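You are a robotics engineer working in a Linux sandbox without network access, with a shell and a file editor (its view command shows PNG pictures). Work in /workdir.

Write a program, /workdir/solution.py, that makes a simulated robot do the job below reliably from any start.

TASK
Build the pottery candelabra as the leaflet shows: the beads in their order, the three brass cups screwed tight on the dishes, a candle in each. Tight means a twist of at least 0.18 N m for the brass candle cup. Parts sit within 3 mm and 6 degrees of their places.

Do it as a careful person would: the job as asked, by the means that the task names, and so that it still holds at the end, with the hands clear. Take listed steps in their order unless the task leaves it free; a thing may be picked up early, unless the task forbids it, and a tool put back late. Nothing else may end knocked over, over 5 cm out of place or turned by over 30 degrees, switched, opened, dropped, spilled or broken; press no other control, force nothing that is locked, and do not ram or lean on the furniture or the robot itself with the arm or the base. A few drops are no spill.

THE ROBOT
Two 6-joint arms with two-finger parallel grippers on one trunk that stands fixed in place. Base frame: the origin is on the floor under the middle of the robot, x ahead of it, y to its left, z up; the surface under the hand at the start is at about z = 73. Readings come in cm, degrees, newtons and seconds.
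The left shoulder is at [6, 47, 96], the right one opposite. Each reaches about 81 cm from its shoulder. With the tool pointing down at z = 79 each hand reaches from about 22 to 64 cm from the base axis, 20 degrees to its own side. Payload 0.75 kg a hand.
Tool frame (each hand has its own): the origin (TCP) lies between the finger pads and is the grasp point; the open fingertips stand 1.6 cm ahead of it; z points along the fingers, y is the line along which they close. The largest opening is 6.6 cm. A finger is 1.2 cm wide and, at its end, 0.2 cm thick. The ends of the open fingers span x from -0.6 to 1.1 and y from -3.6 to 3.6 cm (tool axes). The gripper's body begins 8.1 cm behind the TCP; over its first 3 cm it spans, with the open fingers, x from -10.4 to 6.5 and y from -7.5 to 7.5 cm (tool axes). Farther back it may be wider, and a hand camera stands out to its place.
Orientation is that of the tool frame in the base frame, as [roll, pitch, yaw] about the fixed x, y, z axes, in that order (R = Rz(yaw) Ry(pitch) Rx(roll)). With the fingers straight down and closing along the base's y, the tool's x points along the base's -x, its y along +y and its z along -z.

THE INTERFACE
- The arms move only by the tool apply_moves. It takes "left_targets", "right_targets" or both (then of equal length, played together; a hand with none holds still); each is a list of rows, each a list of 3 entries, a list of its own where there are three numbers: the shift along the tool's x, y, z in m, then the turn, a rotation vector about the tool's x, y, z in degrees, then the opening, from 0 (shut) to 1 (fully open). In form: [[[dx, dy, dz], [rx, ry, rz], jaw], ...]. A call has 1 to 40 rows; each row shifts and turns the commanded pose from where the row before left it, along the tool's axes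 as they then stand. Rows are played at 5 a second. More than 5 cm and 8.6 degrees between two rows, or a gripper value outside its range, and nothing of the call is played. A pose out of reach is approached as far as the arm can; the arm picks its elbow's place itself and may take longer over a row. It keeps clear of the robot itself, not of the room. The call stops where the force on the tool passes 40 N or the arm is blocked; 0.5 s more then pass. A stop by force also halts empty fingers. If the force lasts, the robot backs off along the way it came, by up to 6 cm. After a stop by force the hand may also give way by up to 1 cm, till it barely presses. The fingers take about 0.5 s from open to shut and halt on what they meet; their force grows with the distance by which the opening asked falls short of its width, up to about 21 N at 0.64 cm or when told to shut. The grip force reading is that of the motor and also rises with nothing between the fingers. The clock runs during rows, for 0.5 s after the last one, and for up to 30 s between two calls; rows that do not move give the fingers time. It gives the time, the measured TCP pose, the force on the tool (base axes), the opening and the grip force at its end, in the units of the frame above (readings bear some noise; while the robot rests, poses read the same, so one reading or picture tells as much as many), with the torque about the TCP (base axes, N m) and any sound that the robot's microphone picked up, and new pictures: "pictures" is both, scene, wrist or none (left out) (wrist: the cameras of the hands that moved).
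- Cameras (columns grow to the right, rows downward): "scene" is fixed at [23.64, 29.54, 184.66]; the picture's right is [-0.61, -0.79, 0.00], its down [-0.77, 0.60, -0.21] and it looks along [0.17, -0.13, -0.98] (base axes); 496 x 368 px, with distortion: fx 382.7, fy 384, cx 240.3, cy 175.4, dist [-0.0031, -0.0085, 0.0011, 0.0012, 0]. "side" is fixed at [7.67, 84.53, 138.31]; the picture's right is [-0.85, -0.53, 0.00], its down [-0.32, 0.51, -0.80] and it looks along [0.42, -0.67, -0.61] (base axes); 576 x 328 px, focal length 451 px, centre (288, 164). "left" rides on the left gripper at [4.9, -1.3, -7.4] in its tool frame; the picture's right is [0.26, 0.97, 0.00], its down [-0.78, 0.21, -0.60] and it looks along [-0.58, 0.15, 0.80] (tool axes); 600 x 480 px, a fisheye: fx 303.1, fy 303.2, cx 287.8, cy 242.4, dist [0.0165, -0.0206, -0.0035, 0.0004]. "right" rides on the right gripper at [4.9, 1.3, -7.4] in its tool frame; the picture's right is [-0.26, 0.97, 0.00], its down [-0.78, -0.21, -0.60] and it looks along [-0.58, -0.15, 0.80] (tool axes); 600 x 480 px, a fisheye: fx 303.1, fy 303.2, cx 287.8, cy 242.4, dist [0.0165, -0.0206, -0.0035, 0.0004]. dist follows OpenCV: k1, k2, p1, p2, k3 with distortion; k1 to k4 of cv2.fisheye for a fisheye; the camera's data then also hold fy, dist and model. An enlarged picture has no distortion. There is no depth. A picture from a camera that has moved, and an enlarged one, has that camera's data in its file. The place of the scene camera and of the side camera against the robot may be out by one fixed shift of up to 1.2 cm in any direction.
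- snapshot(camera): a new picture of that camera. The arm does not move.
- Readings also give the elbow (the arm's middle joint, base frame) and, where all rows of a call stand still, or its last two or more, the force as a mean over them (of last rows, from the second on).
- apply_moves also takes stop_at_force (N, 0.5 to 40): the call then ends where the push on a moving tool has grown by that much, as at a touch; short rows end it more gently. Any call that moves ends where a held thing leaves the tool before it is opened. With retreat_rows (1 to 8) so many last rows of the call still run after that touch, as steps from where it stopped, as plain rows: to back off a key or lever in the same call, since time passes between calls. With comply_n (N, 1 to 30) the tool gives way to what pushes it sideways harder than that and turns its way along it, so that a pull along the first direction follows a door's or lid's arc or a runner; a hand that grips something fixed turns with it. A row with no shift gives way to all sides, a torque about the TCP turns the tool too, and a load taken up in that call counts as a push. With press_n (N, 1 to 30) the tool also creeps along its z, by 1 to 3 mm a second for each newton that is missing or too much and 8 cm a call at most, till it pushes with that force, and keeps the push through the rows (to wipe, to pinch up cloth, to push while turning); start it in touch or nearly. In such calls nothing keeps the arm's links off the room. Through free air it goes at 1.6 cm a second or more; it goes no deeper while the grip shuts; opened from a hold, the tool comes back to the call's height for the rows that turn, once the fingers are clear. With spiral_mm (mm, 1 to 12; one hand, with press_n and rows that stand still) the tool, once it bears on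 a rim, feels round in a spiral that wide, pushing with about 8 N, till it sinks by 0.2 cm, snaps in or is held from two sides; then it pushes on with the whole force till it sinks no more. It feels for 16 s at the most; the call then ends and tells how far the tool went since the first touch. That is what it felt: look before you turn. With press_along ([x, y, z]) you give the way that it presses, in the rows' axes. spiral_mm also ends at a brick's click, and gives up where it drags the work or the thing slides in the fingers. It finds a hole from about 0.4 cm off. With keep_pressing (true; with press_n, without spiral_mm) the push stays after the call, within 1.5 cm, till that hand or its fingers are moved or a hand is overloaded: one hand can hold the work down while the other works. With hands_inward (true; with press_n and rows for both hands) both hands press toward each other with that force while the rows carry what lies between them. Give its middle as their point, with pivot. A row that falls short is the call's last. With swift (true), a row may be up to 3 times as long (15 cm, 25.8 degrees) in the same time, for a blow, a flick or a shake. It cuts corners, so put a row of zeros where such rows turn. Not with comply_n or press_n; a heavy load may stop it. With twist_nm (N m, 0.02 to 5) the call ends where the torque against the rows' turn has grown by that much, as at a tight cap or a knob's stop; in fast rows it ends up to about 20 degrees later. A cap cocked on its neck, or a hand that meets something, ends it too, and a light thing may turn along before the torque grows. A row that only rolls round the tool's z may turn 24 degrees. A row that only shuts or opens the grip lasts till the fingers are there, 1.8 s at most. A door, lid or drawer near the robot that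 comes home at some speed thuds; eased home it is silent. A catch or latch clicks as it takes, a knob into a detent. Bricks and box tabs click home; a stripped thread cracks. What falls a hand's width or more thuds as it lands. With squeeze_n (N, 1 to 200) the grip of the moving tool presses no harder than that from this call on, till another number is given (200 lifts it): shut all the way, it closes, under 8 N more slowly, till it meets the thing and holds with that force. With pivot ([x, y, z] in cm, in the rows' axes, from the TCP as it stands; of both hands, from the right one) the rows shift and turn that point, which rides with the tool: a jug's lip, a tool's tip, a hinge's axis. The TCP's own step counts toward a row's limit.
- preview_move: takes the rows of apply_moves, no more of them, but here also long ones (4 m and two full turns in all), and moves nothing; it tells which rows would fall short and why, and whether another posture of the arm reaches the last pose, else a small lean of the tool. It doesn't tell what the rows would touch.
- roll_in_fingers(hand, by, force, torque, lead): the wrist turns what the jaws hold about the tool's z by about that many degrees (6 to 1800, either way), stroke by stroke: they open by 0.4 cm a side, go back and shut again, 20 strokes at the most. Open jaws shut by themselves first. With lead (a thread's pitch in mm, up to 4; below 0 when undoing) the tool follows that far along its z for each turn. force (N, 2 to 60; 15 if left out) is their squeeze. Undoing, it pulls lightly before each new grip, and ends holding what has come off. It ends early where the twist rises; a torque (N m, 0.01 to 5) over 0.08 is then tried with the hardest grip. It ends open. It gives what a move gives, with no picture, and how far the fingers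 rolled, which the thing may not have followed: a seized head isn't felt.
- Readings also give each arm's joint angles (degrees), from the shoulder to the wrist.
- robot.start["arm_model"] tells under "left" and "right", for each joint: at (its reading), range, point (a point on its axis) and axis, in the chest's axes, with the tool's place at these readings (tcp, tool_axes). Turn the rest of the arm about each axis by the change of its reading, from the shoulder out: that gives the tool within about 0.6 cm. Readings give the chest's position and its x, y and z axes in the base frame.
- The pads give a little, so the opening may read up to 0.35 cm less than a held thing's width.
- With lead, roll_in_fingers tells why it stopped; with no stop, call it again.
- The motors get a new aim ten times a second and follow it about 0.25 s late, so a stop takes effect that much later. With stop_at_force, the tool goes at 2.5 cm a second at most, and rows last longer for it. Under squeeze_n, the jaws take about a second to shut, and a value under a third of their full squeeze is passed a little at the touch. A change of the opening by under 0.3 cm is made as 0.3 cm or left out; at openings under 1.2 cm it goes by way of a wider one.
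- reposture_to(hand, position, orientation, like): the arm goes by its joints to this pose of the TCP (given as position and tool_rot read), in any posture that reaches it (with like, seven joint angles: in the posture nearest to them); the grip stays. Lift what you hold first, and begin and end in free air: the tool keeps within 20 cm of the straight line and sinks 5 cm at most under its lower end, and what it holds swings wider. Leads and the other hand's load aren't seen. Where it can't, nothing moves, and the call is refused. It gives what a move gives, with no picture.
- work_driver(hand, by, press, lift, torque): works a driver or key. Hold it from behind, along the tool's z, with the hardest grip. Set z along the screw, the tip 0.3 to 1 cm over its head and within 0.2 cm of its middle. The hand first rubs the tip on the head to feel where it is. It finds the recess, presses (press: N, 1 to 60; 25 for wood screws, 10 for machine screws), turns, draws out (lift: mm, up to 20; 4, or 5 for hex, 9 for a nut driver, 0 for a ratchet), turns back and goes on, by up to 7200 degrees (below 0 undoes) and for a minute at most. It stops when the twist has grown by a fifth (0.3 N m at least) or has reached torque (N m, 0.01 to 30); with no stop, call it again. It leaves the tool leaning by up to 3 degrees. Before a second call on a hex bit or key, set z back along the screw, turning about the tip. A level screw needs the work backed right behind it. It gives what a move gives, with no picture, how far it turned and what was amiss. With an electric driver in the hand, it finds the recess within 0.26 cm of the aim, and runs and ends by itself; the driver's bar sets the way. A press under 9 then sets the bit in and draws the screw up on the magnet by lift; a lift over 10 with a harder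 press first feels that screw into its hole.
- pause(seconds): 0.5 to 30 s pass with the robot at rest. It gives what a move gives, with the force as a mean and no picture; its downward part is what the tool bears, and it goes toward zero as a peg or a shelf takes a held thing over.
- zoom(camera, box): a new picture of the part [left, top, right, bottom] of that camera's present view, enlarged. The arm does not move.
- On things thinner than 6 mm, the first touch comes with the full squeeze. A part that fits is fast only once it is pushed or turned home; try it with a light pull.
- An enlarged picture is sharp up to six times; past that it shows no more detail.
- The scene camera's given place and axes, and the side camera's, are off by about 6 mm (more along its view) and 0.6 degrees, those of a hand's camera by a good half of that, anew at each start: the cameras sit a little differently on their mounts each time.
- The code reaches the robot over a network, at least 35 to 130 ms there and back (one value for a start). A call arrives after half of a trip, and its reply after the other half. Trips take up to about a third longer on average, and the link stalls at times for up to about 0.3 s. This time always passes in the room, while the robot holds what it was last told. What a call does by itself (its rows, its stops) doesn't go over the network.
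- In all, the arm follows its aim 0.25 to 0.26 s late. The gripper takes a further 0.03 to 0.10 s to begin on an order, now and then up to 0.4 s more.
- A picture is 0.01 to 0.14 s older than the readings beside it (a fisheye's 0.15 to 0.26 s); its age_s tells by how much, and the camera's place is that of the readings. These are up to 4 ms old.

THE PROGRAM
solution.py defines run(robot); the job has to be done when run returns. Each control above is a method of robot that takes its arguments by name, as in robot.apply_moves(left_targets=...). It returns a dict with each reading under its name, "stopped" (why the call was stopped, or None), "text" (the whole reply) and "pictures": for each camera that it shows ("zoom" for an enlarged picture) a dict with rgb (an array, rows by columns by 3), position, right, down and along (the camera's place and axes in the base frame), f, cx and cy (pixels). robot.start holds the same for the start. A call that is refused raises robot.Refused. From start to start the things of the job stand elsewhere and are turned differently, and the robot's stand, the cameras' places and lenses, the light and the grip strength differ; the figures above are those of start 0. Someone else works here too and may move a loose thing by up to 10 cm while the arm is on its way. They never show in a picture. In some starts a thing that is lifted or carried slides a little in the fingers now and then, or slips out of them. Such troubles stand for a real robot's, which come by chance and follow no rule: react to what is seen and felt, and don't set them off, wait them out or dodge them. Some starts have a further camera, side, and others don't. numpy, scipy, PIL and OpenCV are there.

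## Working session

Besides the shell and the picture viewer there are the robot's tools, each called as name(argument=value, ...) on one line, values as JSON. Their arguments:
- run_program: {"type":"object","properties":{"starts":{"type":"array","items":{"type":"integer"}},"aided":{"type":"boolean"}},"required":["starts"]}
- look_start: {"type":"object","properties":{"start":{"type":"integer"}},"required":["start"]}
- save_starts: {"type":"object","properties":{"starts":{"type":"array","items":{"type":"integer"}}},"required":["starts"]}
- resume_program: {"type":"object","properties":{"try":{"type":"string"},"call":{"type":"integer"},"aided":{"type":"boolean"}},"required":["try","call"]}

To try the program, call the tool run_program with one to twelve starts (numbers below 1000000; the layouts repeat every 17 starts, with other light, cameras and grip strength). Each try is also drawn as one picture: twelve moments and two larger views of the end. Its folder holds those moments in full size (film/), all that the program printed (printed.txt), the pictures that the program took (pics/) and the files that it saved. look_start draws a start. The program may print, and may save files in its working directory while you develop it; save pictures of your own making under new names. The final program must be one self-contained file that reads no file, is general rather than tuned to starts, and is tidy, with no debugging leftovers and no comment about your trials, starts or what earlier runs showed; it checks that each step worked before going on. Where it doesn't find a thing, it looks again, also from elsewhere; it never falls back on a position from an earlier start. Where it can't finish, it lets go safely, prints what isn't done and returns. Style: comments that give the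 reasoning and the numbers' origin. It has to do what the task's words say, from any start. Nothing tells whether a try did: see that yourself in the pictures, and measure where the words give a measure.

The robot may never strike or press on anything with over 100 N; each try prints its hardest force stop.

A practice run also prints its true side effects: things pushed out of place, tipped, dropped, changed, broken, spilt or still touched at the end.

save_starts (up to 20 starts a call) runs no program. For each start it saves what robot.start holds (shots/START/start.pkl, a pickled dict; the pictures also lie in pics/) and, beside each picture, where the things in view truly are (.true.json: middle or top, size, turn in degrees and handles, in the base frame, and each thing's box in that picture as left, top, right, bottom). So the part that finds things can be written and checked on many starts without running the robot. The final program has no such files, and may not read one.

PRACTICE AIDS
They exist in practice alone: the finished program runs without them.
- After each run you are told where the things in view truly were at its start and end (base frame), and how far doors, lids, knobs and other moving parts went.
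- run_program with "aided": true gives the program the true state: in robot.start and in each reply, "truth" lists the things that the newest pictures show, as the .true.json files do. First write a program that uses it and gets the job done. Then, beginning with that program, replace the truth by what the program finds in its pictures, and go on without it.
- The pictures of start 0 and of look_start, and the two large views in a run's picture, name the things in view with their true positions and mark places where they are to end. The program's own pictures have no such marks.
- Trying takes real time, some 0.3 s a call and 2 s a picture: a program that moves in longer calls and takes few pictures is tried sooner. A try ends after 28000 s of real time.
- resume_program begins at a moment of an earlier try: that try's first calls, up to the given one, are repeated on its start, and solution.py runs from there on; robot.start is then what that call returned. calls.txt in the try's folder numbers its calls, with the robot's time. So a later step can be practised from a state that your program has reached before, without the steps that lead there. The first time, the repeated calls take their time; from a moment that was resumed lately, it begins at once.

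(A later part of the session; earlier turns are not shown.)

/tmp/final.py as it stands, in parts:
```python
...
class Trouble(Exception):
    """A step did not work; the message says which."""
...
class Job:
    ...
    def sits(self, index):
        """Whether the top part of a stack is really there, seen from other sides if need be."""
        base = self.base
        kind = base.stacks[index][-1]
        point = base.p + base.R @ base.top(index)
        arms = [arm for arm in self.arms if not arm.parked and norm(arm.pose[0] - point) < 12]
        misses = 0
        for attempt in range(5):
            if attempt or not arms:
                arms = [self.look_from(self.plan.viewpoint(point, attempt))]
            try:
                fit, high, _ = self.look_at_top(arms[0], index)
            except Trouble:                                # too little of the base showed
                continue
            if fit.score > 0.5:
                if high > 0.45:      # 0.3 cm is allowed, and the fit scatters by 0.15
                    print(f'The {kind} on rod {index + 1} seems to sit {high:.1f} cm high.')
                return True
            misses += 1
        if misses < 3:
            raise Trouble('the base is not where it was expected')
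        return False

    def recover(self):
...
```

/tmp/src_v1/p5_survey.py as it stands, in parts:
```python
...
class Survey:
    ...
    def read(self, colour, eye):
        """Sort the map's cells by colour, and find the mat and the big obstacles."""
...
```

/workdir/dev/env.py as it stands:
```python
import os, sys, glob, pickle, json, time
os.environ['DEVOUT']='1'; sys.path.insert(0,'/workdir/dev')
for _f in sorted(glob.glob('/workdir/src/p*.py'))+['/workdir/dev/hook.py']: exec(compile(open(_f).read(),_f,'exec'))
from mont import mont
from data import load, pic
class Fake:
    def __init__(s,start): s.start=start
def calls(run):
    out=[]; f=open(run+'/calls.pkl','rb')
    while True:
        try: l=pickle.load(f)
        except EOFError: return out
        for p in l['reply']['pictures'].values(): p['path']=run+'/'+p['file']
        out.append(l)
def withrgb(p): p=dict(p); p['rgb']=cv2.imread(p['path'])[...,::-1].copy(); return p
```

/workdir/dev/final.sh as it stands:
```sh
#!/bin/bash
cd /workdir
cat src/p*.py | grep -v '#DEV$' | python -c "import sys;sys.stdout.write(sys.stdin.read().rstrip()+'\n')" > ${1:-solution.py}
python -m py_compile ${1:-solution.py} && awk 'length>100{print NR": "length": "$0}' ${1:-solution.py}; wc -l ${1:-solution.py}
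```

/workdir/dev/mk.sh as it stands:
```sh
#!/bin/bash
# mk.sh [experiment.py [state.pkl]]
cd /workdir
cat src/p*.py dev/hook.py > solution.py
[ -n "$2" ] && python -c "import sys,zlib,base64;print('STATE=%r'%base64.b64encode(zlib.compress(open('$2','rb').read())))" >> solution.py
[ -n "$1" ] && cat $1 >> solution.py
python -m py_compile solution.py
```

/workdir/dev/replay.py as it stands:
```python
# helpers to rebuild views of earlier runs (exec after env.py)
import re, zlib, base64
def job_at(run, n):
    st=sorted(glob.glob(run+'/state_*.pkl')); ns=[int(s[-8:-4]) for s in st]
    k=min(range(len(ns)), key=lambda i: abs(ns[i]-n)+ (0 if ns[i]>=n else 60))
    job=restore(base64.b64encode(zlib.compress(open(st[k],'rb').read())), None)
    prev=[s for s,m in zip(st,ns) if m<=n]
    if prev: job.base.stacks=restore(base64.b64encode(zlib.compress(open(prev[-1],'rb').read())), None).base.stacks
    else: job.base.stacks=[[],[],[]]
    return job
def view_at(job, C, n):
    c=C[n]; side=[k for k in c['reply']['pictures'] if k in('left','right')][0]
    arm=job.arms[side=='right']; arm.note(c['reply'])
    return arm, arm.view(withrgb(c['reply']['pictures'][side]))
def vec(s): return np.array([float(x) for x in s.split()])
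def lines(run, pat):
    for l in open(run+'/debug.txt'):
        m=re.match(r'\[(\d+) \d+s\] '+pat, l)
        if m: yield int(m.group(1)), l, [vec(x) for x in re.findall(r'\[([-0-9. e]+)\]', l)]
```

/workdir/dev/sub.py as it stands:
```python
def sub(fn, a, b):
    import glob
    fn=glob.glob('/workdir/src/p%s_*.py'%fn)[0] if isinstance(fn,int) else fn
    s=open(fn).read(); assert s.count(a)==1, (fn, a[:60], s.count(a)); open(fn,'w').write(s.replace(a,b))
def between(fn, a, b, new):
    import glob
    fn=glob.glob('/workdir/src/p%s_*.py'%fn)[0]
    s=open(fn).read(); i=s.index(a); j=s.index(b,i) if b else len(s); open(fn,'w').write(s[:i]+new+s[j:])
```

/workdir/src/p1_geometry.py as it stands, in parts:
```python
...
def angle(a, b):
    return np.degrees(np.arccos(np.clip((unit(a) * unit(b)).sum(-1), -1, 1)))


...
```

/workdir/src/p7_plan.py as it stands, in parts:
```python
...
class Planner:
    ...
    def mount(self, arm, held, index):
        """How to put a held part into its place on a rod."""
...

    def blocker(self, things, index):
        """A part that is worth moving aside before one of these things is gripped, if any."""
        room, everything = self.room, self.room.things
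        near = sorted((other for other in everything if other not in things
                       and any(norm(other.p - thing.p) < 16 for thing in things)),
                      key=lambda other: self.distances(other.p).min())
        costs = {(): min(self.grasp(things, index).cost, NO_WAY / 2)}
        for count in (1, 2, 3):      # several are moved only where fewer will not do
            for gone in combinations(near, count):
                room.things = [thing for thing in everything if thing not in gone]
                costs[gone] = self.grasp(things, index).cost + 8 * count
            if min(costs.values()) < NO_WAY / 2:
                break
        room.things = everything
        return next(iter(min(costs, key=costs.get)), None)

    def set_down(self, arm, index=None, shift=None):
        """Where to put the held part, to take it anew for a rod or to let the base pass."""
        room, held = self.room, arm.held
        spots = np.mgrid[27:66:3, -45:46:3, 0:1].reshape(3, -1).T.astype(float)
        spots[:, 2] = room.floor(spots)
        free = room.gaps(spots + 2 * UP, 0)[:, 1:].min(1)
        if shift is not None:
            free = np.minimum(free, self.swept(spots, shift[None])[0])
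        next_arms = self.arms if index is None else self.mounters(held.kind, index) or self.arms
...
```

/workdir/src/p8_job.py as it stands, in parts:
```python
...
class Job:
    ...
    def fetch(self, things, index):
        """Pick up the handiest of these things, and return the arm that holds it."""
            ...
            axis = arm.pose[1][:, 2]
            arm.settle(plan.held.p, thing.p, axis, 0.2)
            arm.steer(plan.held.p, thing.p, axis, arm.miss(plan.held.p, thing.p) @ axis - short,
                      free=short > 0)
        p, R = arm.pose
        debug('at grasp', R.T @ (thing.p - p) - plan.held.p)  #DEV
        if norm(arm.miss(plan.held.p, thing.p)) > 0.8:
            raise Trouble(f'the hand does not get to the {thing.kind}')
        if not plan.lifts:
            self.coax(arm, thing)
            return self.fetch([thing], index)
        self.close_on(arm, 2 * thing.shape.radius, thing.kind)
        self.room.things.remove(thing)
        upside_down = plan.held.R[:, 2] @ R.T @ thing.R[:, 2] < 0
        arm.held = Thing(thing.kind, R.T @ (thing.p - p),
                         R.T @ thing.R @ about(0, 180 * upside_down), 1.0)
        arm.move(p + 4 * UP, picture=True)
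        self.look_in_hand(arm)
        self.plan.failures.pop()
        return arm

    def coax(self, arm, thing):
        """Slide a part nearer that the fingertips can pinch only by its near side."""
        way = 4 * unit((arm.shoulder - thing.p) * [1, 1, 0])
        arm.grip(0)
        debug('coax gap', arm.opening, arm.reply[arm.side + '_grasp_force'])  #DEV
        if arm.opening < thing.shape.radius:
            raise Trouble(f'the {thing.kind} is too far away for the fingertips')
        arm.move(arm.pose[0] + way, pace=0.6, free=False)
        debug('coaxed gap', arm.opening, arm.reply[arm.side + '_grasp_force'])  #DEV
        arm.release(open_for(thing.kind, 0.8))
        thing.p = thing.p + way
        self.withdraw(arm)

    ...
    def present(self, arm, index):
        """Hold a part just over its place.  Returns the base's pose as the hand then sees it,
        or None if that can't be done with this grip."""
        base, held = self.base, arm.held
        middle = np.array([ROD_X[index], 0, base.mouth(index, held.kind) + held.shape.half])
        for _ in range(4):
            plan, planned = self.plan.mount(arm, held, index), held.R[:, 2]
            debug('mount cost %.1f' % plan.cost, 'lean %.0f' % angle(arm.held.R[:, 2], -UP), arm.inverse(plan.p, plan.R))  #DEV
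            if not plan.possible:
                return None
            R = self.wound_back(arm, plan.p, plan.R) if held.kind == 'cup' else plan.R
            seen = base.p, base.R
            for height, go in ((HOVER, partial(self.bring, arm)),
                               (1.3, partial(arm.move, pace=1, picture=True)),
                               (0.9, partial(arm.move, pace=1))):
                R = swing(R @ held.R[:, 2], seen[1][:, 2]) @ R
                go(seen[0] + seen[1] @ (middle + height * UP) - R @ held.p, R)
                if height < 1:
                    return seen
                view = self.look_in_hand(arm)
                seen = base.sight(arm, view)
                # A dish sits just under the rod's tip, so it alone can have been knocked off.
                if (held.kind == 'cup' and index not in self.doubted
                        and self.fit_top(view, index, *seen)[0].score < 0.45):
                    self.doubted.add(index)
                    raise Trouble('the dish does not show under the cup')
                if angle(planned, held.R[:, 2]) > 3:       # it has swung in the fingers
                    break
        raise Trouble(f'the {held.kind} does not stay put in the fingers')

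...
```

```bash
cd /workdir; python - <<'E'
exec(open('/workdir/dev/sub.py').read())
import shutil
new=open('src/p7_plan.py').read()
blk=new[new.index("    def blocker(self, things, index):"):new.index("    def set_down(self, arm, index=None, shift=None):")]
shutil.copy('dev/src_030/p7_plan.py','src/p7_plan.py')
between(7,"    def blocker(self, things, index):","    def set_down(self, arm, index=None, shift=None):",blk)
sub(8,"""        if not plan.lifts:
            self.coax(arm, thing)
            return self.fetch([thing], index)
""","")
s=open('src/p8_job.py').read()
a=s.index("    def coax(self, arm, thing):"); b=s.index("    def set_down(self, arm, index=None, shift=None):")
open('src/p8_job.py','w').write(s[:a]+s[b:])
sub(8,"""        for _ in range(4):
            plan, planned = self.plan.mount(arm, held, index), held.R[:, 2]""","""        for allowed in (3, 4, 5, 6):                       # in poor light the fit scatters by 3
            plan, planned = self.plan.mount(arm, held, index), held.R[:, 2]""")
sub(8,"""                if angle(planned, held.R[:, 2]) > 3:       # it has swung in the fingers
""","""                if angle(planned, held.R[:, 2]) > allowed:  # it has swung in the fingers
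""")
E
diff -r dev/src_030 src; bash dev/final.sh; cat dev/t41.py; ls dev/t4*.py; head -30 dev/t42.py
```

```text
diff -r dev/src_030/p1_geometry.py src/p1_geometry.py
6c6
< from itertools import product
---
> from itertools import combinations, product
diff -r dev/src_030/p4_base.py src/p4_base.py
11a12
>     JOLT = np.array([0.3, 0.3, 0.1, 1.5, 1.5, 2.0])       # a touch may shove it, or rock it so far
80c81
<         weight, fit = np.linalg.inv(S), self.match(view, self.R, S)
---
>         fit = self.match(view, self.R, S)
85a87,92
>         elif fit.score < 0.65:       # a good fit scores about 0.75
>             other = self.match(view, self.R, S + np.diag(self.JOLT ** 2))
>             debug('jolt %.2f %.2f' % (fit.score, other.score), other.p - fit.p, turn_vector(other.R @ fit.R.T))  #DEV
>             if other.score > fit.score + 0.03:
>                 fit, S = other, S + np.diag(self.JOLT ** 2)
>                 self.loosen(self.JOLT)
93a101
>         weight = np.linalg.inv(S)
diff -r dev/src_030/p7_plan.py src/p7_plan.py
147c147
<         """The part that is worth moving aside before one of these things is gripped, if any."""
---
>         """A part that is worth moving aside before one of these things is gripped, if any."""
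149,153c149,158
<         costs = {None: min(self.grasp(things, index).cost, NO_WAY / 2) - 8}
<         for other in everything:
<             if other not in things and any(norm(other.p - thing.p) < 16 for thing in things):
<                 room.things = [thing for thing in everything if thing is not other]
<                 costs[other] = self.grasp(things, index).cost
---
>         near = sorted((other for other in everything if other not in things
>                        and any(norm(other.p - thing.p) < 16 for thing in things)),
>                       key=lambda other: self.distances(other.p).min())
>         costs = {(): min(self.grasp(things, index).cost, NO_WAY / 2)}
>         for count in (1, 2, 3):      # several are moved only where fewer will not do
>             for gone in combinations(near, count):
>                 room.things = [thing for thing in everything if thing not in gone]
>                 costs[gone] = self.grasp(things, index).cost + 8 * count
>             if min(costs.values()) < NO_WAY / 2:
>                 break
155c160
<         return min(costs, key=costs.get)
---
>         return next(iter(min(costs, key=costs.get)), None)
diff -r dev/src_030/p8_job.py src/p8_job.py
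391c391
<         for _ in range(4):
---
>         for allowed in (3, 4, 5, 6):                       # in poor light the fit scatters by 3
412c412
<                 if angle(planned, held.R[:, 2]) > 3:       # it has swung in the fingers
---
>                 if angle(planned, held.R[:, 2]) > allowed:  # it has swung in the fingers
485c485,488
<         """Screw down the cup that sits on a rod, stroke by stroke, until it is tight."""
---
>         """Screw down the cup that sits on a rod, stroke by stroke, until it is tight.
> 
>         Returns False if the cup does not show between the fingers.
>         """
505a509
>                 self.withdraw(arm, picture=True)
557c561,562
<         if kind == 'cup' and not self.tighten(index) or not self.sits(index):
---
>         done = kind != 'cup' or self.tighten(index)
>         if not self.sits(index):
560c565
<         return True
---
>         return done
2112 solution.py
import glob,re,collections,numpy as np
D=collections.defaultdict(list)
for f in sorted(glob.glob('runs/02[79]*/debug.txt')):
    kind=None
    for l in open(f):
        m=re.match(r'\[(\d+) \d+s\] (top|locate|in hand) (\w+) ([\d.]+)',l)
        if m: D[m[2],m[3]].append((float(m[4]),f[5:8]+'/'+f.split('start')[1][:-10],int(m[1]))); kind=m[3]
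        m=re.match(r'\[(\d+) \d+s\] near ([\d.]+)',l)
        if m: D['near',kind].append((float(m[2]),f[5:8]+'/'+f.split('start')[1][:-10],int(m[1])))
        m=re.match(r'\[(\d+) \d+s\] sight \w+ score ([\d.]+)',l)
        if m: D['sight',''].append((float(m[2]),f[5:8]+'/'+f.split('start')[1][:-10],int(m[1])))
for k in sorted(D):
    v=sorted(D[k]); print(k,len(v),'median %.2f'%np.median([x[0] for x in v]),' '.join('%.2f@%s:%d'%x for x in v[:7]))
dev/t4.py
dev/t40.py
dev/t41.py
dev/t42.py
dev/t43.py
dev/t44.py
dev/t45.py
dev/t46.py
dev/t47.py
dev/t48.py
dev/t49.py
exec(open('dev/env.py').read()); exec(open('dev/replay.py').read())
debug=lambda *a:None
import collections
res=collections.defaultdict(list)
for s in sys.argv[1:]:
    run='runs/'+s; C=calls(run)
    cps=[int(x[-8:-4]) for x in sorted(glob.glob(run+'/state_*.pkl'))]
    for n,l,v in lines(run,'top '):
        kind=l.split()[3]
        if kind in('diamond','ball'): continue
        nxt=[k for k in range(len(cps)) if cps[k]>=n]
        if not nxt or (kind!='candle' and cps[nxt[0]]-n>3): continue
        k=nxt[0]
        if kind=='candle' and cps[k]-n>3: continue
        index=(0,2,1)[k%3]; out=[]
        for BURNT in (0,0.35):
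            job=job_at(run,cps[k]); arm,view=view_at(job,C,n)
            if job.base.stacks[index][-1]!=kind: break
            mask=view.mask.copy()
            view.cover(alone(SHAPES[kind]), job.base.p + job.base.R @ job.base.top(index), job.base.R, grow=10)
            try: seen=job.base.sight(arm,view)
            except Trouble: break
            view.mask=mask; a=job.fit_top(view,index,*seen)[0].score; st=job.base.stacks[index]; b=None
            if len(st)<6:
                st.append(LEAFLET[len(st)][index]); b=job.fit_top(view,index,*seen)[0].score
            out.append((a,b,st[-1]))
        if len(out)==2:
            res['there',kind].append('%.2f>%.2f'%(out[0][0],out[1][0]))
            if b is not None: res['missing',out[0][2]].append('%.2f>%.2f'%(out[0][1],out[1][1]))
for k in sorted(res): print(k,' '.join(sorted(res[k],reverse=k[0]=='missing')[:12]))
```

```bash
cd /workdir; sed -e 's/for BURNT in (0,0.35):/for BURNT in (0.35,):/' -e 's/if len(out)==2:/if len(out)==1:/' -e "s/'%.2f>%.2f'%(out\[0\]\[0\],out\[1\]\[0\])/'%.2f'%out[0][0]/" -e "s/'%.2f>%.2f'%(out\[0\]\[1\],out\[1\]\[1\])/'%.2f'%out[0][1]/" -e "s/\[:12\]/[:24]/" dev/t42.py > dev/t51.py; time python dev/t51.py $(ls runs | grep -E "^(029|027)_") 025_start211 025_start222 025_start233 2>&1 | tail -20
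```

```text
('missing', 'barrel') 0.32 0.31 0.29 0.28 0.27 0.26 0.25 0.25 0.24 0.24 0.24 0.22 0.22 0.22 0.21 0.21 0.21 0.21 0.21 0.20 0.20 0.20 0.20 0.19
('missing', 'candle') 0.48 0.45 0.45 0.43 0.41 0.40 0.40 0.40 0.40 0.40 0.40 0.40 0.39 0.39 0.39 0.37 0.36 0.36 0.36 0.36 0.36 0.36 0.36 0.35
('missing', 'cup') 0.40 0.39 0.36 0.36 0.36 0.35 0.33 0.33 0.33 0.32 0.30 0.30 0.29 0.29 0.29 0.29 0.28 0.28 0.28 0.28 0.27 0.27 0.27 0.26
('missing', 'dish') 0.53 0.47 0.37 0.36 0.33 0.33 0.32 0.31 0.31 0.31 0.30 0.30 0.30 0.29 0.28 0.28 0.28 0.28 0.28 0.28 0.28 0.28 0.28 0.26
('there', 'barrel') 0.65 0.66 0.69 0.71 0.71 0.72 0.72 0.74 0.74 0.75 0.75 0.75 0.75 0.75 0.75 0.76 0.76 0.76 0.76 0.76 0.76 0.78 0.79 0.79
('there', 'candle') 0.61 0.61 0.61 0.63 0.64 0.65 0.67 0.67 0.67 0.68 0.68 0.68 0.68 0.70 0.70 0.70 0.71 0.72 0.72 0.72 0.72 0.73 0.73 0.73
('there', 'cup') 0.59 0.59 0.66 0.69 0.73 0.75 0.75 0.75 0.75 0.76 0.76 0.76 0.76 0.76 0.77 0.77 0.77 0.77 0.77 0.77 0.77 0.78 0.78 0.78
('there', 'disc') 0.57 0.62 0.62 0.63 0.63 0.65 0.65 0.66 0.66 0.66 0.67 0.67 0.67 0.68 0.68 0.69 0.69 0.69 0.69 0.70 0.71 0.71 0.72 0.73
('there', 'dish') 0.49 0.53 0.53 0.54 0.55 0.55 0.56 0.56 0.56 0.57 0.57 0.57 0.58 0.58 0.58 0.59 0.60 0.60 0.60 0.60 0.60 0.61 0.61 0.61
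real	2m24.387s
user	2m23.109s
sys	0m0.779s
```

```bash
cd /workdir; python - <<'E'
exec(open('/workdir/dev/sub.py').read())
sub(8,"""        misses = 0
        for attempt in range(5):""","""        scores = []
        for attempt in range(5):""")
sub(8,"""            misses += 1
        if misses < 3:
            raise Trouble('the base is not where it was expected')
        return False
""","""            scores.append(fit.score)
        if len(scores) < 3:
            raise Trouble('the base is not where it was expected')
        return np.median(scores) > 0.44                    # in glare a white dish shows no better
""")
E
bash dev/final.sh /tmp/final.py; python dev/lint.py /tmp/final.py; bash dev/mk.sh
```

```text
2112 /tmp/final.py
unused globals set()
undefined top self
undefined top index
unused in hides {'eye'}
unused attrs set()
```

run_program(starts=[5110,5101,5103,5105,5106,5107,5114,5116,5102,5104,5112,5127])

```text
start 5110: the program ran to its end; ended at 1041 s after 584 calls; force stops 0; side effects: none; picture: runs/035_start5110/film.png
truly, at the start (base frame, cm): candelabra base middle [43.2, -10.2, 80.3], turned 84.0 degrees; diamond bead middle [39.2, 11.4, 75.1], turned -48.0 degrees; ball bead middle [53.2, -46.2, 75.5], turned -134.0 degrees; disc bead middle [68.6, 30.9, 74.3], turned -119.0 degrees; drip dish middle [47.7, -29.7, 74.5], turned -22.0 degrees; beeswax candle middle [63.7, 7.9, 77.3], turned 2.0 degrees; ball bead middle [39.5, 18.9, 75.5], turned 10.0 degrees; disc bead middle [66.5, -23.7, 74.6], turned -136.0 degrees; barrel bead middle [35.5, 28.0, 74.7], turned 89.0 degrees; drip dish middle [38.8, -52.5, 73.9], turned -89.0 degrees; beeswax candle middle [56.1, -22.7, 77.3], turned 43.0 degrees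; diamond bead middle [34.4, -40.0, 74.2], turned 152.0 degrees; ball bead middle [65.1, -13.5, 75.5], turned 111.0 degrees; disc bead middle [55.5, -55.8, 73.7], turned -59.0 degrees; drip dish middle [51.5, 19.2, 74.5], turned 40.0 degrees; beeswax candle middle [59.8, 21.9, 77.3], turned -159.0 degrees
truly, at the end (base frame, cm): candelabra base middle [28.4, -3.6, 79.4], turned 81.0 degrees; diamond bead middle [26.7, -13.5, 76.2], turned 41.0 degrees; ball bead middle [26.9, -13.5, 79.0], turned -58.0 degrees; disc bead middle [29.9, 6.3, 81.3], turned -143.0 degrees; drip dish middle [30.0, 6.3, 82.6], turned 33.0 degrees; beeswax candle middle [26.8, -13.5, 87.1], turned -35.0 degrees; ball bead middle [30.0, 6.2, 79.0], turned -8.0 degrees; disc bead middle [28.4, -3.7, 78.9], turned -106.0 degrees; barrel bead middle [28.4, -3.7, 82.1], turned -116.0 degrees; drip dish middle [28.4, -3.7, 85.2], turned -56.0 degrees; beeswax candle middle [28.4, -3.6, 89.7], turned 80.0 degrees; diamond bead middle [30.0, 6.3, 76.2], turned -96.0 degrees; ball bead middle [28.4, -3.7, 76.6], turned -117.0 degrees; disc bead middle [26.9, -13.4, 81.3], turned 68.0 degrees; drip dish middle [26.8, -13.4, 82.6], turned 0.0 degrees; beeswax candle middle [30.0, 6.3, 87.1], turned 167.0 degrees
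Trouble while trying to put a disc on rod 3: stopped in row 7 (left hand): the held thing left the tool.
The cup on rod 1 has taken a twist of 0.28 N m.
The cup on rod 3 has taken a twist of 0.26 N m.
The cup on rod 2 has taken a twist of 0.28 N m.
The candelabra is built.

start 5101: the program ran to its end; ended at 1125 s after 604 calls; force stops 0; side effects: none; picture: runs/035_start5101/film.png
truly, at the start (base frame, cm): candelabra base middle [49.8, 1.6, 80.3], turned -96.0 degrees; diamond bead middle [45.4, 21.0, 75.1], turned -81.0 degrees; ball bead middle [44.2, -19.1, 75.5], turned 93.0 degrees; disc bead middle [52.6, 31.8, 74.6], turned 33.0 degrees; drip dish middle [28.0, -18.5, 73.6], turned 168.0 degrees; beeswax candle middle [62.5, 3.6, 77.3], turned -63.0 degrees; ball bead middle [43.2, 51.3, 74.6], turned -49.0 degrees; disc bead middle [67.7, -13.6, 74.6], turned -148.0 degrees; barrel bead middle [46.0, 27.3, 76.4], turned -177.0 degrees; drip dish middle [53.3, -29.3, 74.5], turned -137.0 degrees; beeswax candle middle [59.9, -3.3, 77.3], turned 151.0 degrees; diamond bead middle [57.3, -41.0, 74.6], turned -62.0 degrees; ball bead middle [63.3, 8.5, 75.5], turned -10.0 degrees; disc bead middle [61.6, -30.7, 74.6], turned 81.0 degrees; drip dish middle [70.9, 26.8, 74.5], turned -100.0 degrees; beeswax candle middle [68.7, 34.4, 77.3], turned -96.0 degrees
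truly, at the end (base frame, cm): candelabra base middle [32.3, 0.7, 79.4], turned -90.0 degrees; diamond bead middle [32.3, 10.7, 76.2], turned -51.0 degrees; ball bead middle [32.3, 0.7, 76.6], turned 148.0 degrees; disc bead middle [32.2, -9.3, 81.3], turned -44.0 degrees; drip dish middle [32.3, 0.6, 85.2], turned 159.0 degrees; beeswax candle middle [32.2, -9.3, 87.1], turned -90.0 degrees; ball bead middle [32.4, 10.7, 79.0], turned -89.0 degrees; disc bead middle [32.3, 0.7, 78.9], turned -25.0 degrees; barrel bead middle [32.3, 0.7, 82.1], turned 149.0 degrees; drip dish middle [32.2, -9.3, 82.6], turned -90.0 degrees; beeswax candle middle [32.4, 10.7, 87.1], turned 177.0 degrees; diamond bead middle [32.2, -9.3, 76.2], turned -106.0 degrees; ball bead middle [32.3, -9.2, 79.0], turned -157.0 degrees; disc bead middle [32.3, 10.7, 81.3], turned 121.0 degrees; drip dish middle [32.3, 10.6, 82.6], turned 83.0 degrees; beeswax candle middle [32.3, 0.7, 89.7], turned -143.0 degrees
Trouble while trying to put a ball on rod 2: the ball does not stay put in the fingers.
Trouble while trying to put a ball on rod 3: the ball is no longer where it was.
The cup on rod 1 has taken a twist of 0.26 N m.
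The cup on rod 3 has taken a twist of 0.28 N m.
The cup on rod 2 has taken a twist of 0.26 N m.
The candelabra is built.

start 5103: the program ran to its end; ended at 1112 s after 654 calls; force stops 0; side effects: none; picture: runs/035_start5103/film.png
truly, at the start (base frame, cm): candelabra base middle [44.1, 2.2, 80.2], turned -5.0 degrees; diamond bead middle [35.8, 20.3, 74.4], turned 14.0 degrees; ball bead middle [29.2, -43.4, 74.6], turned -120.0 degrees; disc bead middle [67.2, 28.8, 74.6], turned -9.0 degrees; drip dish middle [51.1, -25.2, 74.5], turned -27.0 degrees; beeswax candle middle [59.9, 15.4, 77.3], turned 71.0 degrees; ball bead middle [42.4, 46.2, 74.6], turned 167.0 degrees; disc bead middle [59.7, -14.7, 74.6], turned 120.0 degrees; barrel bead middle [44.7, 33.1, 76.4], turned -179.0 degrees; drip dish middle [60.3, -44.6, 73.6], turned -26.0 degrees; beeswax candle middle [57.8, -8.4, 77.3], turned 160.0 degrees; diamond bead middle [28.2, -17.5, 74.2], turned -144.0 degrees; ball bead middle [65.3, 11.2, 75.5], turned 2.0 degrees; disc bead middle [44.5, -43.6, 73.7], turned -86.0 degrees; drip dish middle [69.1, 36.9, 74.5], turned 71.0 degrees; beeswax candle middle [64.4, 22.9, 77.3], turned -142.0 degrees
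truly, at the end (base frame, cm): candelabra base middle [34.9, 11.4, 80.0], turned -8.0 degrees; diamond bead middle [44.9, 10.1, 77.3], turned 120.0 degrees; ball bead middle [25.1, 12.8, 79.1], turned -139.0 degrees; disc bead middle [34.9, 11.5, 79.5], turned -25.0 degrees; drip dish middle [44.6, 10.2, 83.7], turned 108.0 degrees; beeswax candle middle [34.5, 11.4, 90.3], turned 38.0 degrees; ball bead middle [35.1, 11.4, 77.2], turned 155.0 degrees; disc bead middle [24.9, 12.8, 81.4], turned -174.0 degrees; barrel bead middle [34.8, 11.4, 82.7], turned 148.0 degrees; drip dish middle [34.6, 11.4, 85.8], turned 33.0 degrees; beeswax candle middle [24.6, 12.8, 87.2], turned -164.0 degrees; diamond bead middle [25.3, 12.8, 76.3], turned -176.0 degrees; ball bead middle [44.8, 10.1, 80.1], turned -121.0 degrees; disc bead middle [44.7, 10.1, 82.3], turned 167.0 degrees; drip dish middle [24.8, 12.8, 82.7], turned 96.0 degrees; beeswax candle middle [44.5, 10.1, 88.1], turned -164.0 degrees
Trouble while trying to put a dish on rod 3: the dish is not where it was seen.
The cup on rod 1 has taken a twist of 0.23 N m.
The cup on rod 3 has taken a twist of 0.27 N m.
The cup on rod 2 has taken a twist of 0.26 N m.
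The candelabra is built.

start 5105: the program ran to its end; ended at 1180 s after 646 calls; force stops 0; side effects: none; picture: runs/035_start5105/film.png
truly, at the start (base frame, cm): candelabra base middle [41.5, 14.3, 80.1], turned -63.0 degrees; diamond bead middle [43.0, 33.5, 74.7], turned 39.0 degrees; ball bead middle [49.2, -15.1, 75.5], turned -17.0 degrees; disc bead middle [76.2, 42.2, 74.6], turned -65.0 degrees; drip dish middle [65.3, -11.4, 74.5], turned -57.0 degrees; beeswax candle middle [71.0, 15.0, 77.3], turned 56.0 degrees; ball bead middle [31.3, 52.1, 74.6], turned -26.0 degrees; disc bead middle [66.8, 7.6, 74.6], turned 43.0 degrees; barrel bead middle [40.4, 44.7, 74.7], turned 90.0 degrees; drip dish middle [38.0, -6.5, 73.6], turned 167.0 degrees; beeswax candle middle [58.8, 22.4, 77.3], turned -109.0 degrees; diamond bead middle [57.1, -12.7, 75.1], turned 3.0 degrees; ball bead middle [69.0, 24.1, 75.5], turned 55.0 degrees; disc bead middle [58.7, -21.7, 74.6], turned -158.0 degrees; drip dish middle [61.3, 49.5, 74.5], turned 4.0 degrees; beeswax candle middle [55.4, 48.1, 77.3], turned -115.0 degrees
truly, at the end (base frame, cm): candelabra base middle [27.9, 12.1, 79.4], turned -73.0 degrees; diamond bead middle [25.0, 21.6, 76.2], turned 73.0 degrees; ball bead middle [30.8, 2.5, 79.0], turned 9.0 degrees; disc bead middle [25.0, 21.6, 81.3], turned 145.0 degrees; drip dish middle [25.1, 21.6, 82.6], turned -15.0 degrees; beeswax candle middle [25.0, 21.6, 87.1], turned -65.0 degrees; ball bead middle [27.9, 12.1, 76.6], turned 14.0 degrees; disc bead middle [27.9, 12.1, 78.9], turned -77.0 degrees; barrel bead middle [27.9, 12.1, 82.1], turned -128.0 degrees; drip dish middle [30.9, 2.6, 82.6], turned 175.0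 degrees; beeswax candle middle [30.8, 2.5, 87.1], turned -144.0 degrees; diamond bead middle [30.8, 2.5, 76.2], turned 33.0 degrees; ball bead middle [25.0, 21.7, 79.0], turned -48.0 degrees; disc bead middle [30.8, 2.5, 81.3], turned -120.0 degrees; drip dish middle [27.9, 12.0, 85.2], turned -47.0 degrees; beeswax candle middle [27.9, 12.1, 89.7], turned -176.0 degrees
Trouble while trying to bring the base within reach: the dish is no longer where it was.
Trouble while trying to put a ball on rod 2: the ball is no longer where it was.
Trouble while trying to put a disc on rod 2: stopped in row 5 (left hand): the held thing left the tool.
The cup on rod 1 has taken a twist of 0.26 N m.
The cup on rod 3 has taken a twist of 0.27 N m.
The cup on rod 2 has taken a twist of 0.26 N m.
The candelabra is built.

start 5106: the program ran to its end; ended at 1162 s after 643 calls; force stops 0; side effects: none; picture: runs/035_start5106/film.png
truly, at the start (base frame, cm): candelabra base middle [48.0, 10.0, 80.3], turned -90.0 degrees; diamond bead middle [37.8, 14.7, 74.6], turned -64.0 degrees; ball bead middle [28.9, -7.5, 74.6], turned -29.0 degrees; disc bead middle [50.8, 39.6, 74.6], turned -2.0 degrees; drip dish middle [49.4, -14.1, 74.5], turned -67.0 degrees; beeswax candle middle [55.5, 19.1, 77.3], turned -119.0 degrees; ball bead middle [30.6, 35.0, 74.6], turned -105.0 degrees; disc bead middle [61.4, 11.1, 74.6], turned 110.0 degrees; barrel bead middle [39.3, 45.6, 76.4], turned 92.0 degrees; drip dish middle [60.6, -26.6, 74.5], turned 83.0 degrees; beeswax candle middle [69.8, 13.0, 77.3], turned -110.0 degrees; diamond bead middle [32.0, -22.6, 74.2], turned -180.0 degrees; ball bead middle [62.4, 20.2, 75.5], turned -46.0 degrees; disc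 bead middle [57.9, -36.4, 73.7], turned 134.0 degrees; drip dish middle [65.6, 47.6, 74.5], turned -48.0 degrees; beeswax candle middle [58.9, 36.9, 77.3], turned 73.0 degrees
truly, at the end (base frame, cm): candelabra base middle [29.1, 11.4, 79.4], turned -87.0 degrees; diamond bead middle [28.6, 21.4, 76.2], turned -80.0 degrees; ball bead middle [29.2, 11.4, 76.6], turned -61.0 degrees; disc bead middle [29.2, 11.3, 78.9], turned -80.0 degrees; drip dish middle [29.6, 1.3, 82.6], turned -35.0 degrees; beeswax candle middle [29.7, 1.4, 87.1], turned -152.0 degrees; ball bead middle [28.6, 21.4, 79.0], turned -177.0 degrees; disc bead middle [28.6, 21.4, 81.3], turned -66.0 degrees; barrel bead middle [29.2, 11.4, 82.1], turned 67.0 degrees; drip dish middle [29.2, 11.4, 85.2], turned 131.0 degrees; beeswax candle middle [28.6, 21.4, 87.1], turned 139.0 degrees; diamond bead middle [29.6, 1.4, 76.2], turned -60.0 degrees; ball bead middle [29.6, 1.4, 79.0], turned -115.0 degrees; disc bead middle [29.6, 1.4, 81.3], turned 175.0 degrees; drip dish middle [28.6, 21.4, 82.6], turned -98.0 degrees; beeswax candle middle [29.1, 11.4, 89.7], turned 26.0 degrees
The cup on rod 1 has taken a twist of 0.26 N m.
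The cup on rod 3 has taken a twist of 0.27 N m.
The cup on rod 2 has taken a twist of 0.26 N m.
The candelabra is built.

start 5107: the program ran to its end; ended at 1082 s after 588 calls; force stops 0; side effects: none; picture: runs/035_start5107/film.png
truly, at the start (base frame, cm): candelabra base middle [48.0, -10.0, 80.3], turned -90.0 degrees; diamond bead middle [38.0, -8.1, 74.7], turned 46.0 degrees; ball bead middle [34.2, -42.3, 74.6], turned 134.0 degrees; disc bead middle [52.0, 17.0, 74.6], turned -90.0 degrees; drip dish middle [45.0, -33.2, 74.5], turned -57.0 degrees; beeswax candle middle [69.1, 7.1, 77.3], turned 153.0 degrees; ball bead middle [32.3, 18.6, 74.6], turned -134.0 degrees; disc bead middle [56.5, 1.1, 74.6], turned 176.0 degrees; barrel bead middle [42.8, 20.3, 76.4], turned -103.0 degrees; drip dish middle [60.5, -43.5, 74.5], turned -90.0 degrees; beeswax candle middle [57.7, -16.5, 77.3], turned -174.0 degrees; diamond bead middle [48.2, -56.5, 74.2], turned 155.0 degrees; ball bead middle [64.5, -12.1, 75.5], turned -91.0 degrees; disc bead middle [40.3, -57.2, 73.7], turned 124.0 degrees; drip dish middle [59.4, 19.5, 74.5], turned 92.0 degrees; beeswax candle middle [50.1, 26.4, 77.3], turned 93.0 degrees
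truly, at the end (base frame, cm): candelabra base middle [32.1, -2.5, 79.4], turned -88.0 degrees; diamond bead middle [32.4, -12.5, 76.2], turned 20.0 degrees; ball bead middle [32.0, -2.5, 76.6], turned -6.0 degrees; disc bead middle [32.4, -12.6, 81.3], turned -163.0 degrees; drip dish middle [32.1, -2.6, 85.2], turned -157.0 degrees; beeswax candle middle [31.7, 7.5, 87.1], turned -130.0 degrees; ball bead middle [31.8, 7.6, 79.0], turned -132.0 degrees; disc bead middle [32.1, -2.4, 78.9], turned 112.0 degrees; barrel bead middle [32.0, -2.5, 82.1], turned -130.0 degrees; drip dish middle [32.4, -12.5, 82.6], turned -41.0 degrees; beeswax candle middle [32.1, -2.5, 89.7], turned -145.0 degrees; diamond bead middle [31.7, 7.5, 76.2], turned -88.0 degrees; ball bead middle [32.4, -12.5, 79.0], turned 30.0 degrees; disc bead middle [31.7, 7.4, 81.3], turned -175.0 degrees; drip dish middle [31.7, 7.5, 82.6], turned 42.0 degrees; beeswax candle middle [32.5, -12.5, 87.1], turned 34.0 degrees
Trouble while trying to put a diamond on rod 3: the diamond is no longer where it was.
The cup on rod 1 has taken a twist of 0.26 N m.
The cup on rod 3 has taken a twist of 0.25 N m.
The cup on rod 2 has taken a twist of 0.28 N m.
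The candelabra is built.

start 5114: the program ran to its end; ended at 1085 s after 595 calls; force stops 0; side effects: none; picture: runs/035_start5114/film.png
truly, at the start (base frame, cm): candelabra base middle [41.1, 14.6, 80.2], turned 0.0 degrees; diamond bead middle [29.6, 1.8, 74.2], turned 121.0 degrees; ball bead middle [30.8, -12.4, 74.6], turned -93.0 degrees; disc bead middle [64.8, 48.8, 74.6], turned -131.0 degrees; drip dish middle [50.1, -30.7, 74.3], turned -156.0 degrees; beeswax candle middle [66.4, 2.5, 77.3], turned -103.0 degrees; ball bead middle [32.7, 39.3, 74.6], turned -10.0 degrees; disc bead middle [58.9, 2.6, 74.6], turned -78.0 degrees; barrel bead middle [44.3, 41.5, 76.4], turned 112.0 degrees; drip dish middle [61.5, -23.9, 74.5], turned 124.0 degrees; beeswax candle middle [54.2, -11.5, 77.3], turned -98.0 degrees; diamond bead middle [59.6, -13.1, 75.1], turned 11.0 degrees; ball bead middle [65.0, 11.9, 75.5], turned -23.0 degrees; disc bead middle [40.6, -22.7, 74.6], turned -78.0 degrees; drip dish middle [54.8, 46.7, 74.5], turned -31.0 degrees; beeswax candle middle [67.3, 36.6, 77.3], turned -11.0 degrees
truly, at the end (base frame, cm): candelabra base middle [33.9, 10.7, 79.9], turned 0.0 degrees; diamond bead middle [24.1, 10.7, 76.3], turned 49.0 degrees; ball bead middle [23.9, 10.7, 79.1], turned -173.0 degrees; disc bead middle [23.9, 10.7, 81.4], turned 102.0 degrees; drip dish middle [33.6, 10.7, 85.7], turned 148.0 degrees; beeswax candle middle [23.6, 10.7, 87.2], turned 140.0 degrees; ball bead middle [43.9, 10.7, 79.9], turned 62.0 degrees; disc bead middle [34.0, 10.7, 79.4], turned 29.0 degrees; barrel bead middle [33.7, 10.7, 82.6], turned 47.0 degrees; drip dish middle [43.7, 10.7, 83.5], turned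 -168.0 degrees; beeswax candle middle [33.5, 10.7, 90.2], turned -158.0 degrees; diamond bead middle [44.0, 10.7, 77.1], turned 44.0 degrees; ball bead middle [34.0, 10.7, 77.1], turned 78.0 degrees; disc bead middle [43.8, 10.7, 82.2], turned 71.0 degrees; drip dish middle [23.7, 10.8, 82.7], turned -66.0 degrees; beeswax candle middle [43.6, 10.7, 88.0], turned -45.0 degrees
The cup on rod 1 has taken a twist of 0.28 N m.
The cup on rod 3 has taken a twist of 0.32 N m.
The cup on rod 2 has taken a twist of 0.30 N m.
The candelabra is built.

start 5116: the program ran to its end; ended at 1010 s after 587 calls; force stops 0; side effects: none; picture: runs/035_start5116/film.png
truly, at the start (base frame, cm): candelabra base middle [43.5, 0.7, 80.3], turned -83.0 degrees; diamond bead middle [39.3, 19.3, 75.1], turned 113.0 degrees; ball bead middle [34.9, -21.4, 74.6], turned -70.0 degrees; disc bead middle [54.5, 24.6, 74.6], turned -177.0 degrees; drip dish middle [59.8, -31.1, 74.5], turned 92.0 degrees; beeswax candle middle [54.3, 7.4, 77.3], turned 86.0 degrees; ball bead middle [48.5, 35.7, 75.5], turned 161.0 degrees; disc bead middle [57.2, 0.7, 74.6], turned 68.0 degrees; barrel bead middle [42.2, 37.6, 76.4], turned -102.0 degrees; drip dish middle [44.3, -36.8, 74.5], turned -104.0 degrees; beeswax candle middle [52.3, -20.3, 77.3], turned -176.0 degrees; diamond bead middle [28.4, -30.9, 74.2], turned 177.0 degrees; ball bead middle [62.4, 10.7, 75.5], turned -27.0 degrees; disc bead middle [27.7, -39.7, 73.7], turned 16.0 degrees; drip dish middle [56.0, 40.8, 74.3], turned 2.0 degrees; beeswax candle middle [54.1, 35.4, 77.3], turned -5.0 degrees
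truly, at the end (base frame, cm): candelabra base middle [31.9, -0.5, 79.4], turned -98.0 degrees; diamond bead middle [30.6, -10.4, 76.2], turned 76.0 degrees; ball bead middle [30.5, -10.3, 79.0], turned -56.0 degrees; disc bead middle [33.3, 9.3, 81.3], turned 143.0 degrees; drip dish middle [30.6, -10.5, 82.6], turned 173.0 degrees; beeswax candle middle [30.6, -10.4, 87.1], turned 58.0 degrees; ball bead middle [33.3, 9.5, 79.0], turned 121.0 degrees; disc bead middle [31.9, -0.4, 78.9], turned 176.0 degrees; barrel bead middle [31.9, -0.4, 82.1], turned -149.0 degrees; drip dish middle [31.9, -0.6, 85.2], turned -79.0 degrees; beeswax candle middle [33.3, 9.5, 87.1], turned -142.0 degrees; diamond bead middle [33.3, 9.4, 76.2], turned 86.0 degrees; ball bead middle [31.9, -0.5, 76.6], turned -7.0 degrees; disc bead middle [30.6, -10.4, 81.3], turned -178.0 degrees; drip dish middle [33.3, 9.5, 82.6], turned 36.0 degrees; beeswax candle middle [31.9, -0.5, 89.7], turned -52.0 degrees
The cup on rod 1 has taken a twist of 0.28 N m.
Trouble while trying to put a cup on rod 3: the cup is no longer where it was.
The cup on rod 3 has taken a twist of 0.26 N m.
The cup on rod 2 has taken a twist of 0.25 N m.
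The candelabra is built.

start 5102: the program ran to its end; ended at 1042 s after 599 calls; force stops 0; side effects: none; picture: runs/035_start5102/film.png
truly, at the start (base frame, cm): candelabra base middle [48.0, 0.0, 80.3], turned -90.0 degrees; diamond bead middle [35.0, 4.8, 74.2], turned -111.0 degrees; ball bead middle [60.4, -45.9, 74.6], turned 93.0 degrees; disc bead middle [50.4, 36.8, 74.6], turned -139.0 degrees; drip dish middle [52.2, -31.0, 74.5], turned -7.0 degrees; beeswax candle middle [68.5, 9.2, 77.3], turned 20.0 degrees; ball bead middle [28.7, 29.8, 74.6], turned 81.0 degrees; disc bead middle [58.4, -3.2, 74.6], turned 95.0 degrees; barrel bead middle [33.2, 43.8, 75.5], turned -70.0 degrees; drip dish middle [62.0, -29.2, 74.5], turned -141.0 degrees; beeswax candle middle [55.2, -17.2, 77.3], turned 10.0 degrees; diamond bead middle [47.9, -21.6, 75.1], turned 85.0 degrees; ball bead middle [62.0, 8.3, 75.5], turned -133.0 degrees; disc bead middle [25.7, -35.8, 73.7], turned 57.0 degrees; drip dish middle [72.9, 27.3, 74.3], turned -53.0 degrees; beeswax candle middle [61.1, 28.1, 77.3], turned 131.0 degrees
truly, at the end (base frame, cm): candelabra base middle [32.4, -1.4, 79.4], turned -99.0 degrees; diamond bead middle [30.9, -11.2, 76.2], turned -127.0 degrees; ball bead middle [30.9, -11.3, 79.0], turned 137.0 degrees; disc bead middle [33.9, 8.5, 81.3], turned -179.0 degrees; drip dish middle [31.0, -11.2, 82.6], turned 29.0 degrees; beeswax candle middle [33.9, 8.5, 87.1], turned 97.0 degrees; ball bead middle [33.9, 8.5, 79.0], turned 162.0 degrees; disc bead middle [32.4, -1.3, 78.9], turned 84.0 degrees; barrel bead middle [32.4, -1.4, 82.1], turned 134.0 degrees; drip dish middle [33.9, 8.6, 82.6], turned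 -105.0 degrees; beeswax candle middle [32.4, -1.4, 89.7], turned 40.0 degrees; diamond bead middle [34.0, 8.6, 76.2], turned 117.0 degrees; ball bead middle [32.5, -1.3, 76.6], turned -131.0 degrees; disc bead middle [30.9, -11.3, 81.3], turned -27.0 degrees; drip dish middle [32.4, -1.4, 85.2], turned -16.0 degrees; beeswax candle middle [31.0, -11.3, 87.1], turned 103.0 degrees
The cup on rod 1 has taken a twist of 0.26 N m.
The cup on rod 3 has taken a twist of 0.27 N m.
The cup on rod 2 has taken a twist of 0.25 N m.
The candelabra is built.

start 5104: the program ran to its end; ended at 1171 s after 616 calls; force stops 0; side effects: none; picture: runs/035_start5104/film.png
truly, at the start (base frame, cm): candelabra base middle [49.6, 2.6, 80.3], turned 177.0 degrees; diamond bead middle [33.8, 28.1, 74.2], turned -150.0 degrees; ball bead middle [46.6, -23.2, 75.5], turned 70.0 degrees; disc bead middle [52.0, 37.0, 74.6], turned -90.0 degrees; drip dish middle [30.5, -11.8, 73.6], turned -88.0 degrees; beeswax candle middle [59.9, 22.4, 77.3], turned -17.0 degrees; ball bead middle [45.9, 46.8, 75.5], turned 135.0 degrees; disc bead middle [51.5, 18.5, 74.6], turned -82.0 degrees; barrel bead middle [32.5, 41.3, 75.5], turned 167.0 degrees; drip dish middle [55.5, -34.5, 73.6], turned -178.0 degrees; beeswax candle middle [68.5, -10.7, 77.3], turned 109.0 degrees; diamond bead middle [53.7, -16.6, 75.1], turned -25.0 degrees; ball bead middle [67.4, 20.5, 75.5], turned 98.0 degrees; disc bead middle [46.3, -36.2, 73.7], turned -35.0 degrees; drip dish middle [67.0, 32.1, 74.5], turned -45.0 degrees; beeswax candle middle [70.2, 43.3, 77.3], turned -122.0 degrees
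truly, at the end (base frame, cm): candelabra base middle [33.6, 11.4, 79.9], turned 177.0 degrees; diamond bead middle [43.6, 10.9, 77.1], turned 120.0 degrees; ball bead middle [33.7, 11.4, 77.1], turned 13.0 degrees; disc bead middle [33.6, 11.5, 79.4], turned -129.0 degrees; drip dish middle [23.4, 11.9, 82.7], turned -50.0 degrees; beeswax candle middle [33.2, 11.4, 90.2], turned -44.0 degrees; ball bead middle [43.6, 10.9, 79.9], turned 111.0 degrees; disc bead middle [43.5, 10.9, 82.2], turned -44.0 degrees; barrel bead middle [33.4, 11.4, 82.6], turned 127.0 degrees; drip dish middle [33.2, 11.4, 85.7], turned -149.0 degrees; beeswax candle middle [43.3, 10.9, 88.0], turned 136.0 degrees; diamond bead middle [23.7, 12.0, 76.3], turned -73.0 degrees; ball bead middle [23.5, 11.9, 79.1], turned -31.0 degrees; disc bead middle [23.4, 11.9, 81.4], turned 174.0 degrees; drip dish middle [43.4, 11.0, 83.5], turned -75.0 degrees; beeswax candle middle [23.3, 11.9, 87.2], turned 168.0 degrees
The cup on rod 1 has taken a twist of 0.26 N m.
The cup on rod 3 has taken a twist of 0.28 N m.
The cup on rod 2 has taken a twist of 0.26 N m.
The candelabra is built.

start 5112: the program ran to its end; ended at 1115 s after 633 calls; force stops 0; side effects: none; picture: runs/035_start5112/film.png
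truly, at the start (base frame, cm): candelabra base middle [41.0, 4.2, 80.0], turned -43.0 degrees; diamond bead middle [55.0, 22.9, 75.1], turned -3.0 degrees; ball bead middle [35.5, -28.8, 74.6], turned -42.0 degrees; disc bead middle [60.1, 31.6, 74.6], turned 44.0 degrees; drip dish middle [59.1, -35.3, 74.5], turned -103.0 degrees; beeswax candle middle [62.8, 17.9, 77.3], turned -35.0 degrees; ball bead middle [38.5, 40.7, 74.6], turned -123.0 degrees; disc bead middle [60.9, -2.6, 74.6], turned -93.0 degrees; barrel bead middle [41.5, 30.4, 75.5], turned 50.0 degrees; drip dish middle [36.1, -15.1, 73.6], turned 116.0 degrees; beeswax candle middle [66.8, -3.0, 77.3], turned 60.0 degrees; diamond bead middle [49.0, -14.5, 75.1], turned -90.0 degrees; ball bead middle [68.2, 18.5, 75.5], turned -93.0 degrees; disc bead middle [50.8, -33.7, 74.6], turned 178.0 degrees; drip dish middle [58.9, 42.8, 74.5], turned -27.0 degrees; beeswax candle middle [74.6, 33.5, 77.3], turned 2.0 degrees
truly, at the end (base frame, cm): candelabra base middle [33.1, 0.0, 79.4], turned -55.0 degrees; diamond bead middle [27.3, 8.3, 76.2], turned -88.0 degrees; ball bead middle [33.1, 0.0, 76.6], turned -113.0 degrees; disc bead middle [38.9, -8.2, 81.3], turned -22.0 degrees; drip dish middle [33.1, -0.1, 85.2], turned -77.0 degrees; beeswax candle middle [33.1, 0.0, 89.7], turned -70.0 degrees; ball bead middle [27.3, 8.1, 79.0], turned -174.0 degrees; disc bead middle [33.2, 0.0, 78.9], turned -113.0 degrees; barrel bead middle [33.1, 0.0, 82.1], turned 14.0 degrees; drip dish middle [38.8, -8.2, 82.6], turned 123.0 degrees; beeswax candle middle [27.3, 8.2, 87.1], turned 32.0 degrees; diamond bead middle [38.8, -8.1, 76.2], turned -77.0 degrees; ball bead middle [38.9, -8.1,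 79.0], turned -98.0 degrees; disc bead middle [27.3, 8.2, 81.3], turned -129.0 degrees; drip dish middle [27.3, 8.3, 82.6], turned -82.0 degrees; beeswax candle middle [38.9, -8.2, 87.1], turned -45.0 degrees
The cup on rod 1 has taken a twist of 0.25 N m.
The cup on rod 3 has taken a twist of 0.26 N m.
The cup on rod 2 has taken a twist of 0.25 N m.
The candelabra is built.

start 5127: the program ran to its end; ended at 1017 s after 561 calls; force stops 0; side effects: none; picture: runs/035_start5127/film.png
truly, at the start (base frame, cm): candelabra base middle [43.2, -10.2, 80.3], turned 84.0 degrees; diamond bead middle [39.2, 11.4, 75.1], turned -48.0 degrees; ball bead middle [53.2, -46.2, 75.5], turned -134.0 degrees; disc bead middle [68.6, 30.8, 74.3], turned -119.0 degrees; drip dish middle [47.7, -29.7, 74.5], turned -22.0 degrees; beeswax candle middle [63.7, 7.9, 77.3], turned 2.0 degrees; ball bead middle [39.5, 18.9, 75.5], turned 10.0 degrees; disc bead middle [66.5, -23.7, 74.6], turned -136.0 degrees; barrel bead middle [35.5, 28.0, 74.7], turned 89.0 degrees; drip dish middle [38.8, -52.5, 73.9], turned -89.0 degrees; beeswax candle middle [56.1, -22.7, 77.3], turned 43.0 degrees; diamond bead middle [34.4, -40.0, 74.2], turned 152.0 degrees; ball bead middle [65.1, -13.5, 75.5], turned 111.0 degrees; disc bead middle [55.4, -55.8, 73.7], turned -59.0 degrees; drip dish middle [51.5, 19.2, 74.5], turned 40.0 degrees; beeswax candle middle [59.8, 21.9, 77.3], turned -160.0 degrees
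truly, at the end (base frame, cm): candelabra base middle [27.8, -3.4, 79.4], turned 86.0 degrees; diamond bead middle [27.0, -13.4, 76.2], turned 50.0 degrees; ball bead middle [27.0, -13.4, 79.0], turned -66.0 degrees; disc bead middle [28.6, 6.6, 81.3], turned -155.0 degrees; drip dish middle [28.6, 6.5, 82.6], turned 22.0 degrees; beeswax candle middle [27.1, -13.4, 87.1], turned -34.0 degrees; ball bead middle [28.5, 6.5, 79.0], turned -11.0 degrees; disc bead middle [27.8, -3.5, 78.9], turned -103.0 degrees; barrel bead middle [27.8, -3.4, 82.1], turned -112.0 degrees; drip dish middle [27.8, -3.5, 85.2], turned -50.0 degrees; beeswax candle middle [27.8, -3.5, 89.7], turned 80.0 degrees; diamond bead middle [28.5, 6.5, 76.2], turned -74.0 degrees; ball bead middle [27.8, -3.5, 76.6], turned -115.0 degrees; disc bead middle [27.0, -13.3, 81.3], turned 50.0 degrees; drip dish middle [27.0, -13.5, 82.6], turned 1.0 degrees; beeswax candle middle [28.5, 6.6, 87.1], turned 164.0 degrees
The cup on rod 1 has taken a twist of 0.29 N m.
The cup on rod 3 has taken a twist of 0.26 N m.
The cup on rod 2 has taken a twist of 0.26 N m.
The candelabra is built.
```

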